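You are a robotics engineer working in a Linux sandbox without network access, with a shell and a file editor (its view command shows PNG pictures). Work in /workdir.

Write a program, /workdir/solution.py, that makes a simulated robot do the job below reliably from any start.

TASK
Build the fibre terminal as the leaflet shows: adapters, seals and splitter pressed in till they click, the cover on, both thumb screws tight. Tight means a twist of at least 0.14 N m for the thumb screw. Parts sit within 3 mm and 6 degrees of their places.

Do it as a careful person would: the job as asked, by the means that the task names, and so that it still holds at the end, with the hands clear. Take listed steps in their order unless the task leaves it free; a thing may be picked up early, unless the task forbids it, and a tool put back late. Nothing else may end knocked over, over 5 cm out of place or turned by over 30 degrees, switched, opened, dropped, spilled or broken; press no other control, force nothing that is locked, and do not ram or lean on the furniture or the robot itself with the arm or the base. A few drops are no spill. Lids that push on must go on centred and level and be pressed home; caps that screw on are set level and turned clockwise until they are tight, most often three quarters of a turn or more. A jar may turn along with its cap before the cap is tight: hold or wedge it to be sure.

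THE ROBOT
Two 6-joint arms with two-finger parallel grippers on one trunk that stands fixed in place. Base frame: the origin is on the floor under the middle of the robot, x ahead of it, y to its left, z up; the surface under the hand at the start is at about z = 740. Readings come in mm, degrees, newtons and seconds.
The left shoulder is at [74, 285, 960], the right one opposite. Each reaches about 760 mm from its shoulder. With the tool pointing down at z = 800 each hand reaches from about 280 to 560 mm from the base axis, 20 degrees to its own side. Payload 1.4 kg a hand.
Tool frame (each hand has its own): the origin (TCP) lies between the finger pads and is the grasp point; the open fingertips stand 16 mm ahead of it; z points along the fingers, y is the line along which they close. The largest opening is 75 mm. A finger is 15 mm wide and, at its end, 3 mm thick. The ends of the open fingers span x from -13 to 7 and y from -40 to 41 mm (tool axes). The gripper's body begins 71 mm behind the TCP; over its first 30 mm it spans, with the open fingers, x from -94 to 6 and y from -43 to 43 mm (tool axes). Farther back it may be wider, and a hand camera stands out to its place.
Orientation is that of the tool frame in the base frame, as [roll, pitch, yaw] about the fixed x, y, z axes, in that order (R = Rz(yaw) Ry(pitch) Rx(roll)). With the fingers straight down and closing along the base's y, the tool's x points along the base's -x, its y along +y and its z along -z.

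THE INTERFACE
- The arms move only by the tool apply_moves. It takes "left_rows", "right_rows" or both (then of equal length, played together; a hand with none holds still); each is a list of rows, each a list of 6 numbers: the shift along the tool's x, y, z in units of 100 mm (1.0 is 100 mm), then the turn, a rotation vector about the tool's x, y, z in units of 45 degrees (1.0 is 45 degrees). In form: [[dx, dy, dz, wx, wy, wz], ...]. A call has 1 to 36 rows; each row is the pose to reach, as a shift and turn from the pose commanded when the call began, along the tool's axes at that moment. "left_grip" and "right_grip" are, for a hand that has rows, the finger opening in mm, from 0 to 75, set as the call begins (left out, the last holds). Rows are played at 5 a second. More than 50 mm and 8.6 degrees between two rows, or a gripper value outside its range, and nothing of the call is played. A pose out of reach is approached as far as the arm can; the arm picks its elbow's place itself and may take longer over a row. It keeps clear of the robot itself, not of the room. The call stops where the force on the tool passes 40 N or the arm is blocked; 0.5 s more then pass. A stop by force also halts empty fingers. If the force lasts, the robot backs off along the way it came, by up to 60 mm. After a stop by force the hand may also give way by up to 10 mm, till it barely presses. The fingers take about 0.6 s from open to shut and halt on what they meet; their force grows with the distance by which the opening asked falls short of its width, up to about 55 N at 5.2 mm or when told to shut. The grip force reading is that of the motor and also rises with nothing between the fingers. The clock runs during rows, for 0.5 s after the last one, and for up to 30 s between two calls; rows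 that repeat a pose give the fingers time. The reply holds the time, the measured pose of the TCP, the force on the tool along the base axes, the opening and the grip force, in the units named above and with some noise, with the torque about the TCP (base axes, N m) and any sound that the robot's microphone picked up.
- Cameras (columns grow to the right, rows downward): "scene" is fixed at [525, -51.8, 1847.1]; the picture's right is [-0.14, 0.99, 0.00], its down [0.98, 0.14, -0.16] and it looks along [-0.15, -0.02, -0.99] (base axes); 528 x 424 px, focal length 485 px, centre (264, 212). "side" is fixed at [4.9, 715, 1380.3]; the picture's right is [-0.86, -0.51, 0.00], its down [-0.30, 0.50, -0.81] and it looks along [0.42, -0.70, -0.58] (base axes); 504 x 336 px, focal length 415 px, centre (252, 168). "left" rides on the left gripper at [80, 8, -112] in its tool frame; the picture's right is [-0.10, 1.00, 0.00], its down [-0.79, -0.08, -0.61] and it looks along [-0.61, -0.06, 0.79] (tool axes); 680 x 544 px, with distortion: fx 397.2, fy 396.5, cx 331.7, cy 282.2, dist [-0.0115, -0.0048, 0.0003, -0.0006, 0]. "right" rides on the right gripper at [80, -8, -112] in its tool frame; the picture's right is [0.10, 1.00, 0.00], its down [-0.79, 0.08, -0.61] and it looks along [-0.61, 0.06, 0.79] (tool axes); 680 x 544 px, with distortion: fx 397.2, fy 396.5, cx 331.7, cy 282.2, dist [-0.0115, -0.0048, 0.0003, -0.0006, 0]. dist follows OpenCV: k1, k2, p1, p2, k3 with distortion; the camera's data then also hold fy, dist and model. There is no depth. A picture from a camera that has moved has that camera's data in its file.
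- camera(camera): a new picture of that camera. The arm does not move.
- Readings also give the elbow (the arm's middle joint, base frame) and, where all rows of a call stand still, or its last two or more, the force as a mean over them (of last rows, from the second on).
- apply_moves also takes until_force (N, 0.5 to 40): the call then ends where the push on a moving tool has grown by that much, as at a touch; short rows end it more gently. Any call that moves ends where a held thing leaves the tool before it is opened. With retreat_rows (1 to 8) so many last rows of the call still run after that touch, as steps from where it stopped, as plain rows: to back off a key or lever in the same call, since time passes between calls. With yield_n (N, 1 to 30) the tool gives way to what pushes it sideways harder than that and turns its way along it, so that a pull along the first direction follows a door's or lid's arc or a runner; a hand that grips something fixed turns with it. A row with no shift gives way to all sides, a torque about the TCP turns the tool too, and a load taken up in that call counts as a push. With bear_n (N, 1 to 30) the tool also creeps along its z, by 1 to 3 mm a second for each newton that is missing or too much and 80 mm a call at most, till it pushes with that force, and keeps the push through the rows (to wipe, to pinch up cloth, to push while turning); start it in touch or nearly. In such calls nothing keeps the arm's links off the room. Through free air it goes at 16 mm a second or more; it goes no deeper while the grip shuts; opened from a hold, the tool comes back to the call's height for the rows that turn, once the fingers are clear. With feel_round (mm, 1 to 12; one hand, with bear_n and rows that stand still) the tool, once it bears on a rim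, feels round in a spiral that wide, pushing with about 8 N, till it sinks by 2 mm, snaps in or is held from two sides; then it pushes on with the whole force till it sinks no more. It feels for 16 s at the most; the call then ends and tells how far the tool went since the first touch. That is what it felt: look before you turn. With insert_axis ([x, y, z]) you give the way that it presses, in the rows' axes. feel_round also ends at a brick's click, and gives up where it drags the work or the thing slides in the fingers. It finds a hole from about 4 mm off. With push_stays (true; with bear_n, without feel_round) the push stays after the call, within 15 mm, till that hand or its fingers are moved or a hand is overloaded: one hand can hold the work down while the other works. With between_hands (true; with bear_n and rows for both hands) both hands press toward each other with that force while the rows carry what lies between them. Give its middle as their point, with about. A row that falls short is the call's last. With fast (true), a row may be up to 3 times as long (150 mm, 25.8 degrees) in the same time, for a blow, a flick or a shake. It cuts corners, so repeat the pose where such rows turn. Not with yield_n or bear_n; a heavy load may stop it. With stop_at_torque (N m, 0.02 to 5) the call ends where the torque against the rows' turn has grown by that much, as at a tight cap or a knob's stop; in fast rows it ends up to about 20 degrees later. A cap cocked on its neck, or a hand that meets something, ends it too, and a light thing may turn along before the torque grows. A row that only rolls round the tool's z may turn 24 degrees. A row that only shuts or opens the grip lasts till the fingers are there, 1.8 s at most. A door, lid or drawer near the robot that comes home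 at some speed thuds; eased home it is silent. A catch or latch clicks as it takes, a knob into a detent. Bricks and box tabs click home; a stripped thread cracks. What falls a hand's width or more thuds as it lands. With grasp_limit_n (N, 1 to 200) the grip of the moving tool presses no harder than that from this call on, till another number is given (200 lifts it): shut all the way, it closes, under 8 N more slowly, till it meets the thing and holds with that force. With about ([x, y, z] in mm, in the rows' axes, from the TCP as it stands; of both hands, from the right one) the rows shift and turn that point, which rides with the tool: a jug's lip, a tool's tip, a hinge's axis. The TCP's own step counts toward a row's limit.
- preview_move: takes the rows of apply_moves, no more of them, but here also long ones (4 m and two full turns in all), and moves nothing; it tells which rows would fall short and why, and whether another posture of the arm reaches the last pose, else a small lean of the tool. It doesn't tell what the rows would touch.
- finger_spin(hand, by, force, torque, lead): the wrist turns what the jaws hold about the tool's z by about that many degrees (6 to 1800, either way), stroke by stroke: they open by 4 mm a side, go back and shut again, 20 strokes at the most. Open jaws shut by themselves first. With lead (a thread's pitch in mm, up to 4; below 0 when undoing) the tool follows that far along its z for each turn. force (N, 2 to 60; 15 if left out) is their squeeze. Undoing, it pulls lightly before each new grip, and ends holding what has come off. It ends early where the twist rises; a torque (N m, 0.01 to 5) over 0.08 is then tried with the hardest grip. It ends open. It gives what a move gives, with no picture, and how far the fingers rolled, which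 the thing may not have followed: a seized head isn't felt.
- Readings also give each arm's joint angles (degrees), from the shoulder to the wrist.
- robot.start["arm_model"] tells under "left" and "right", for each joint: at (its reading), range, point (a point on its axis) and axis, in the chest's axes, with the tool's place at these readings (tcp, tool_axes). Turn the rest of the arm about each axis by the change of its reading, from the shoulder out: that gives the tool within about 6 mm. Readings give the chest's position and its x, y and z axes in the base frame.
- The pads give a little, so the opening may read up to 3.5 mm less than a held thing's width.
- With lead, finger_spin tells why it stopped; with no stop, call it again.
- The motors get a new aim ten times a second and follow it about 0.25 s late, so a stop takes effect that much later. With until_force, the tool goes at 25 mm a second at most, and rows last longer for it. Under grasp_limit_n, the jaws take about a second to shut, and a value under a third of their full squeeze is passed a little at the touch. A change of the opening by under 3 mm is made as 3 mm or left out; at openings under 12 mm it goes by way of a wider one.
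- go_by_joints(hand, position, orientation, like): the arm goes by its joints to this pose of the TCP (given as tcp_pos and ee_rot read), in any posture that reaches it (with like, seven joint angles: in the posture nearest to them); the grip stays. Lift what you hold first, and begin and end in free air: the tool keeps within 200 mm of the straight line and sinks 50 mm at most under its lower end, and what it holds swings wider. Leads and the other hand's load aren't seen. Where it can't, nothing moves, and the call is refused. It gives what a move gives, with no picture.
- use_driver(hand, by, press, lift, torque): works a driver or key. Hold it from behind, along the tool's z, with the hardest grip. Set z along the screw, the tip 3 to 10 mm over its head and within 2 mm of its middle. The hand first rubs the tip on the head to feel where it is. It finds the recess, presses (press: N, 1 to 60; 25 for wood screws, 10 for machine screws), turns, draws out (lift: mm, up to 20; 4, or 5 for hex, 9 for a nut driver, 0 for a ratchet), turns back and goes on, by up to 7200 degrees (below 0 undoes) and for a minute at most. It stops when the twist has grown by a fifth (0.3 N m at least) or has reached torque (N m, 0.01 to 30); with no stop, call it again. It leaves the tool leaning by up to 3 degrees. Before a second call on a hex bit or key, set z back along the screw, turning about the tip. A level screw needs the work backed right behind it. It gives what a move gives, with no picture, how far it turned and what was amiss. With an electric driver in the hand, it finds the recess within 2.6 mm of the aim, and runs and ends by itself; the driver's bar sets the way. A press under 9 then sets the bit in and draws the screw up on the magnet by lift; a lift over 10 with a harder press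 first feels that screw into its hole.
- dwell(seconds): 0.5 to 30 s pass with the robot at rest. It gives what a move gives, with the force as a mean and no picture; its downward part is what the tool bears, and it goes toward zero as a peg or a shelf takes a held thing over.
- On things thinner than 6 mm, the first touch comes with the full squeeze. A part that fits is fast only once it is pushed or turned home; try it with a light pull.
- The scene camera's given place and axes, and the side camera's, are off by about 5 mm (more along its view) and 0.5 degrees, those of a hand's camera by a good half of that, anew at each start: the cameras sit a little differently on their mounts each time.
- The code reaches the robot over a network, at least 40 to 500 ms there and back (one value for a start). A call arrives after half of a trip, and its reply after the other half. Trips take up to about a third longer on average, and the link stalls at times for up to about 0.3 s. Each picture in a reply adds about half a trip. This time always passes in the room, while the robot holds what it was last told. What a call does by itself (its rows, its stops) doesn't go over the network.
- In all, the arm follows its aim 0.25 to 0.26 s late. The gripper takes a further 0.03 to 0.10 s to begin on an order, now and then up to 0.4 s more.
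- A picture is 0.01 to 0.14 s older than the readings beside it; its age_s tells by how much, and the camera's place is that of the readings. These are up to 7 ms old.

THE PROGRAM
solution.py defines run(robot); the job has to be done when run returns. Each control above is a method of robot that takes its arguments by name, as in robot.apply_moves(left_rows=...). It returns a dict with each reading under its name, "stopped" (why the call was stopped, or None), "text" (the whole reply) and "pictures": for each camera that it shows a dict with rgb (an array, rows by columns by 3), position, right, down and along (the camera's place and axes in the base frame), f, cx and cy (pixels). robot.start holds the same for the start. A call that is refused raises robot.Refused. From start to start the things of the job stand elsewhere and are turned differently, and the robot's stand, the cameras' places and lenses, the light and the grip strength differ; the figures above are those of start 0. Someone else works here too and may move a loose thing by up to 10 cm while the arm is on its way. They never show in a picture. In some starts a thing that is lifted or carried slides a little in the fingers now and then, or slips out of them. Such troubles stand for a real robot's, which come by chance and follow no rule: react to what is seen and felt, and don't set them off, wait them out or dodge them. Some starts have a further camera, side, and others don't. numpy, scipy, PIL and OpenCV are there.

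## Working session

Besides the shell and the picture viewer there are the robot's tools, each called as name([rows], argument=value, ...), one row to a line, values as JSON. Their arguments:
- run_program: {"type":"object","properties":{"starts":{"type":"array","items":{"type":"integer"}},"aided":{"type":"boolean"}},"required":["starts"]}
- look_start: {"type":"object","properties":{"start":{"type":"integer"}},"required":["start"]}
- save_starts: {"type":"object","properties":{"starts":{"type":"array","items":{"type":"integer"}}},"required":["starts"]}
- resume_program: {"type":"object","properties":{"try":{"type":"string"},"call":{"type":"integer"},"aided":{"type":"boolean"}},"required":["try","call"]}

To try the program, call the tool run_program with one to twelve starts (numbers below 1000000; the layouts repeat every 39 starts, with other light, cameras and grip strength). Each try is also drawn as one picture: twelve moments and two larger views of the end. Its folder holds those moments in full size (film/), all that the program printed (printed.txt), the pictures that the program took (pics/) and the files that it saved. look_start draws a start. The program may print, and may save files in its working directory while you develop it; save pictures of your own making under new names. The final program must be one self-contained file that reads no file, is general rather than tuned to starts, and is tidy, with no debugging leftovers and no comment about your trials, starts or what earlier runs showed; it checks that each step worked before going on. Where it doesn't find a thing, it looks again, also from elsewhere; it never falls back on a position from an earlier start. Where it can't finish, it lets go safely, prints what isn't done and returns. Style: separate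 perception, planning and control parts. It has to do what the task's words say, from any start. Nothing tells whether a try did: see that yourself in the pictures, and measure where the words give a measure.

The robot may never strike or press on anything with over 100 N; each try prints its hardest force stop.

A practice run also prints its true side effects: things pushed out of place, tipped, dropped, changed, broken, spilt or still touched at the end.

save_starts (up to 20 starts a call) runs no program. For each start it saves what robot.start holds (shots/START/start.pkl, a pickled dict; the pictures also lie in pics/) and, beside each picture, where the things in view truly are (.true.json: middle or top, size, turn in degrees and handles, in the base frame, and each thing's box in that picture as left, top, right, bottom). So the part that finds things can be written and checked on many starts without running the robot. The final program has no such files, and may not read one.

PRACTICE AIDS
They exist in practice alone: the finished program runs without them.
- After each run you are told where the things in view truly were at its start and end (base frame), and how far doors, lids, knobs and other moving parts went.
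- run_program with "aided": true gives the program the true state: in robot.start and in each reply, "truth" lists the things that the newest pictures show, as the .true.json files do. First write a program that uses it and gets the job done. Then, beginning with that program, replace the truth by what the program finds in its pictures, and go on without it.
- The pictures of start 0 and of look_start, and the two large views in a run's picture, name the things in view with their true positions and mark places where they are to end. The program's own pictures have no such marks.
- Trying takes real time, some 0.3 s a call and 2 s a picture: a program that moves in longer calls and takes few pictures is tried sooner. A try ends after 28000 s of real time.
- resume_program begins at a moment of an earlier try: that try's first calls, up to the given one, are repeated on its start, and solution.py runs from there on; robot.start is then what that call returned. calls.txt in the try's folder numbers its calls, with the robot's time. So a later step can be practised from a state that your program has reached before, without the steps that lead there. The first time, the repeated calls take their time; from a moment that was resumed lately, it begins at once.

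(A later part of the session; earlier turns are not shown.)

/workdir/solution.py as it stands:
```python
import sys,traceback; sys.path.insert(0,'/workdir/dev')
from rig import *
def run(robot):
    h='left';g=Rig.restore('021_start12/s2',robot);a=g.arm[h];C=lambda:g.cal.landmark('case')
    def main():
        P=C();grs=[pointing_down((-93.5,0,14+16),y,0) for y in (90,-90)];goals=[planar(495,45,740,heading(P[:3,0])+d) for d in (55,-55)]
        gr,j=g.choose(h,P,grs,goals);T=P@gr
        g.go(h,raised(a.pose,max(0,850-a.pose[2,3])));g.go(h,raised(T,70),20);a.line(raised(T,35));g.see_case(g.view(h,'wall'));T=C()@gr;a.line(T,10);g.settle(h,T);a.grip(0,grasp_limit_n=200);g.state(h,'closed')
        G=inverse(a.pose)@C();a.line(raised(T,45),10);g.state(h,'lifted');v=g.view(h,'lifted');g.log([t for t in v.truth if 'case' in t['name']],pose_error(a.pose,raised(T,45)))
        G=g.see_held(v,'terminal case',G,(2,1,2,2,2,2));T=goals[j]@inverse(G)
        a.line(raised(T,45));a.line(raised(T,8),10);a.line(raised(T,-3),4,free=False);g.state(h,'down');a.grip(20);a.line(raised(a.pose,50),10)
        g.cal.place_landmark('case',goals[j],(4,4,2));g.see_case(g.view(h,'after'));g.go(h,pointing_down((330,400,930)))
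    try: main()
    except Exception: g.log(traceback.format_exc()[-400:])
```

```bash
cd /workdir; df -h /workdir | tail -1; du -sh runs shots tmp; ls runs/029_start12/pics | head; cat runs/029_start12/pics/*.json | head -c 900; echo; grep -h -E "SEAT|after" runs/019*/log.txt runs/020*/log.txt runs/022*/log.txt | cut -c1-170 | head -40; sed -n 1,40p runs/022_start12/solution.py
```

```text
/dev/vda        252G  2.7G   79G   4% /
1.1G	runs
191M	shots
16M	tmp
044_left.json
044_left.png
050_left.json
050_left.png
058_left.json
058_left.png
{"position": [352.5, 148.9, 917.1], "right": [0.2077, 0.9768, -0.053], "down": [0.7689, -0.1294, 0.6262], "along": [0.6048, -0.1708, -0.7778], "f": 397.2, "cx": 331.7, "cy": 282.2, "fy": 396.5, "dist": [-0.0115, -0.0048, 0.0003, -0.0006, 0], "model": "radial", "age_s": 0.088}{"position": [352.6, 150.5, 921.4], "right": [0.2053, 0.9777, -0.0454], "down": [0.7732, -0.1335, 0.6199], "along": [0.6001, -0.1624, -0.7833], "f": 397.2, "cx": 331.7, "cy": 282.2, "fy": 396.5, "dist": [-0.0115, -0.0048, 0.0003, -0.0006, 0], "model": "radial", "age_s": 0.102}{"position": [365.2, 55.4, 942.6], "right": [-0.6846, 0.7257, -0.0686], "down": [0.5641, 0.5871, 0.5806], "along": [0.4616, 0.3588, -0.8113], "f": 397.2, "cx": 331.7, "cy": 282.2, "fy": 396.5, "dist": [-0.0115, -0.0048, 0.0003, -0.0006, 0], "model": "radial", "age_s": 0.078}
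013_after case q 0.77 n 560 doubt 4.4 innov [ 0.31  0.14  0.94 -0.1  -0.06 -0.03] case [453.56 -72.95 -88.05]
013_after flanged adapter q [0.85] moved [-0.12  0.13  0.38 -0.32  0.17  0.02]
SEAT [ 17.86 -65.12  27.38  -0.18  -0.31   0.02]
019_after case q 0.79 n 600 doubt 4.4 innov [ 0.09 -0.05  0.21  0.01  0.1   0.01] case [453.84 -71.86 -88.34]
019_after flanged adapter q [0.83] moved [-0.14  0.11  1.03  0.71  0.05 -0.25]
SEAT [ 53.89 -65.14  28.03  -0.03   0.71  -0.25]
026_after case q 0.79 n 511 doubt 4.4 innov [-0.01  0.05  0.11 -0.11 -0.01 -0.01] case [453.25 -71.98 -88.37]
026_after flanged adapter q [0.83] moved [-0.26  0.06  0.6  -0.35 -0.33  0.1 ]
SEAT [-18.07 -65.26  27.6    0.32  -0.36   0.1 ]
013_after case q 0.77 n 553 doubt 4.4 innov [ 0.17  0.07  0.46 -0.03 -0.03 -0.01] case [448.26 -94.36 -90.1 ]
013_after flanged adapter q [0.84] moved [-0.01  0.12  0.75  0.18  0.04 -0.08]
SEAT [ 17.88 -65.01  27.75  -0.04   0.18  -0.08]
020_after case q 0.78 n 596 doubt 4.4 innov [0.26 0.01 0.59 0.03 0.09 0.01] case [448.62 -93.05 -90.28]
020_after flanged adapter q [0.85] moved [0.05 0.1  0.87 0.64 0.09 0.04]
SEAT [ 53.9  -64.95  27.87  -0.09   0.64   0.04]
026_after case q 0.76 n 433 doubt 4.4 innov [ 0.28  0.22  0.82 -0.27 -0.02  0.02] case [448.1  -92.12 -90.25]
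026_after flanged adapter q [0.53] moved [-0.15  0.09  5.04  0.2  -0.55  0.84]
SEAT [-18.09 -65.15  32.04   0.55   0.21   0.84]
036_after case q 0.83 n 542 doubt 4.3 innov [ 0.2   0.07  0.41 -0.08  0.06  0.03] case [453.56 -71.93 -88.21]
036_after desiccant capsule q [0.7] moved [-0.97  0.93 -2.03  0.77  1.35 -0.02]
SEAT desiccant capsule [  33.04  -14.94    1.97   -1.66   -0.9  -120.02]
048_after case q 0.84 n 555 doubt 4.3 innov [0.17 0.07 0.29 0.01 0.1  0.01] case [453.71 -71.55 -88.36]
048_after slack spool q [0.19] moved [ 0.47  1.29  0.95 -0.9   0.54 -0.  ]
SEAT slack spool [-25.28 -13.49   4.95   0.25  -1.14 -90.  ]
054_after case q 0.66 n 511 doubt 4.3 innov [-0.03  0.02  0.01 -0.04  0.1  -0.  ] case [453.56 -72.46 -88.36]
054_after splitter cassette q [0.9] moved [ 0.13 -0.41  1.96 -0.19 -0.64  0.04]
SEAT splitter cassette [   0.41   36.11    5.96    0.33    1.   -179.95]
017_after case q 0.66 n 551 doubt 4.3 innov [-0.04 -0.09  0.35  0.26 -0.06 -0.03] case [424.1   36.48 -94.88]
017_after splice deck q [0.88] moved [-0.35  0.4   0.32  0.07 -0.06 -0.19]
SEAT splice deck [-0.37 -0.39 23.42  0.05  0.07 -0.19]
024_after case LOST q 0.30
024_after terminal cover q [0.86] moved [ 0.28 -0.29  2.57  0.04  0.01  0.11]
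SEAT terminal cover [ 0.26  0.31 30.57 -0.01  0.04  0.11]
import sys,traceback; sys.path.insert(0,'/workdir/dev')
from rig import *
def run(robot):
    st=int(os.getcwd().split('start')[-1].split('_')[0]);h='right' if st==1 else 'left'
    g=Rig.restore('021_start12/s2',robot);a=g.arm[h];C=lambda:g.cal.landmark('case')
    def fresh(N,k=0):
        t=g.things(N)[k];g.go(h,raised(a.pose,max(0,850-a.pose[2,3])));g.go(h,g.aim(h,t['centre'],260,heading(np.array(t['centre'])-shoulder(h)),10),45);v=g.view(h,'fresh')
        return min([u for u in v.truth if u['name']==N],key=lambda u:np.linalg.norm(np.array(u['centre'])-t['centre'])),v
    def simple(N,grip_z,yaws,seats,opening,mouth,box,P=None,limit=200,**kw):
        P=truth_poses(fresh(N)[0])[0] if P is None else P
        gr,j=g.choose(h,P,[shift(z=grip_z)@pointing_down((0,0,0),o,tl)@shift(z=-16) for o in yaws for tl in (0,10,20,30)],[C()@q for q in seats])
        G=g.pick(N,P,gr,opening+8,h,opts=(0,),grasp_limit_n=limit)
        v=g.insert(h,G,seats[j],mouth,box,opening=opening,**kw)
        W=g.see_part(v,N,[C()@seats[j]],(1,1,2,2,2,2));g.log('SEAT',N,to_twist(inverse(C())@W));return W
    def seal(k,x):
        N='cable seal';t,v=fresh(N,k);P=g.see_part(v,N,truth_poses(t))
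        up=np.sign(P[2,1]);grs=[]
        for al,o in ((47,0),(42,180)):
            d=-(np.cos(np.radians(al))*up*Y+np.sin(np.radians(al))*Z);yy=X*up*(1 if o==0 else -1)
            grs.append(frame(np.column_stack([np.cross(yy,d),yy,d]),np.array([0,0,8.2])+d*(1.5-16)))
        goals=[planar(x_,-460,740,y) for y in range(0,360,15) for x_ in (400,460)]
        gr,j=g.choose(h,P,grs,goals);g.log('pick tool',to_twist(P@gr),backward(h,P@gr),'place',backward(h,goals[j]@gr))
        G=g.pick(N,P,gr,36,opts=(0,),grasp_limit_n=20);g.put(h,G,goals[j],32);g.view(h,'stood')
        simple(N,4,(0,180),[shift(x,68.5,20.4)@turn(2,o) for o in (0,180)],22,16.6,((-11,11),(-7,7),(0,16.5)),P=goals[j])
    def screw(k,x):
        N='thumb screw';t,v=fresh(N,k);P=g.see_part(v,N,truth_poses(t));n=P[2,:3].copy();n[2]=0;n=unit(n);grs=[]
        for al,o in ((47,1),(47,-1),(42,1),(42,-1)):
            d=-(np.cos(np.radians(al))*n+np.sin(np.radians(al))*Z);yy=np.cross(n,Z)*o
            if ((P[:3,:3]@np.cross(yy,d))[2]<0)==(al==47): grs.append(frame(np.column_stack([np.cross(yy,d),yy,d]),np.array([0,0,10.2])+d*(4-16)))
        seats=[shift(x,0,40)@turn(2,y) for y in range(0,360,15)]
        gr,j=g.choose(h,P,grs,[C()@q for q in seats]);g.log('pick',backward(h,P@gr),'place',backward(h,C()@seats[j]@gr),'camera down' if (P@gr)[2,0]<0 else 'camera up')
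        G=g.pick(N,P,gr,38,h,opts=(0,));pt=carry(G,(0,0,-14));M=C()@seats[j];T=M@shift(z=14)@inverse(G);tip=lambda:carry(inverse(M)@a.pose,pt)
        g.go(h,raised(a.pose,30));g.go(h,raised(T,50));a.line(raised(T,12),12);g.view(h,'hover');a.line(raised(T,4),8);g.log(a.aim(pt,M,(.3,.3)),tip());g.view(h,'aimed')
        a.dip(pt,tip()[2]+5);g.log('dip',tip(),a.force);a.line(raised(T,-14),4,free=False);g.log('down',tip(),a.force,a.reply.get('heard'));g.view(h,'down')
        a.grip(34);a.line(a.pose@shift(z=-40),10);g.view(h,'left');g.save('screw%d'%k)
    if st==1: steps=[lambda:seal(0,60),lambda:simple('slack spool',3,range(0,360,20),[shift(-24,-14,4)@turn(2,o) for o in range(0,360,30)],52,18,((-22,22),(-22,22),(0,18)),limit=15,forces=(0,3,6))]
    else: steps=[lambda:simple('splice deck',2,(0,180),[shift(0,0,23.1)@turn(2,o) for o in (0,180)],60,14,((-82,82),(-26,26),(0,12)),limit=25,forces=(0,3,6)),
       lambda:simple('terminal cover',18,(0,180),[shift(0,0,28)@turn(2,o) for o in (0,180)],26,9,((-95,95),(-70,70),(0,12)),forces=(0,3,6,10)),lambda:screw(0,68)]
    for i,f in enumerate(steps):
        try: f()
```

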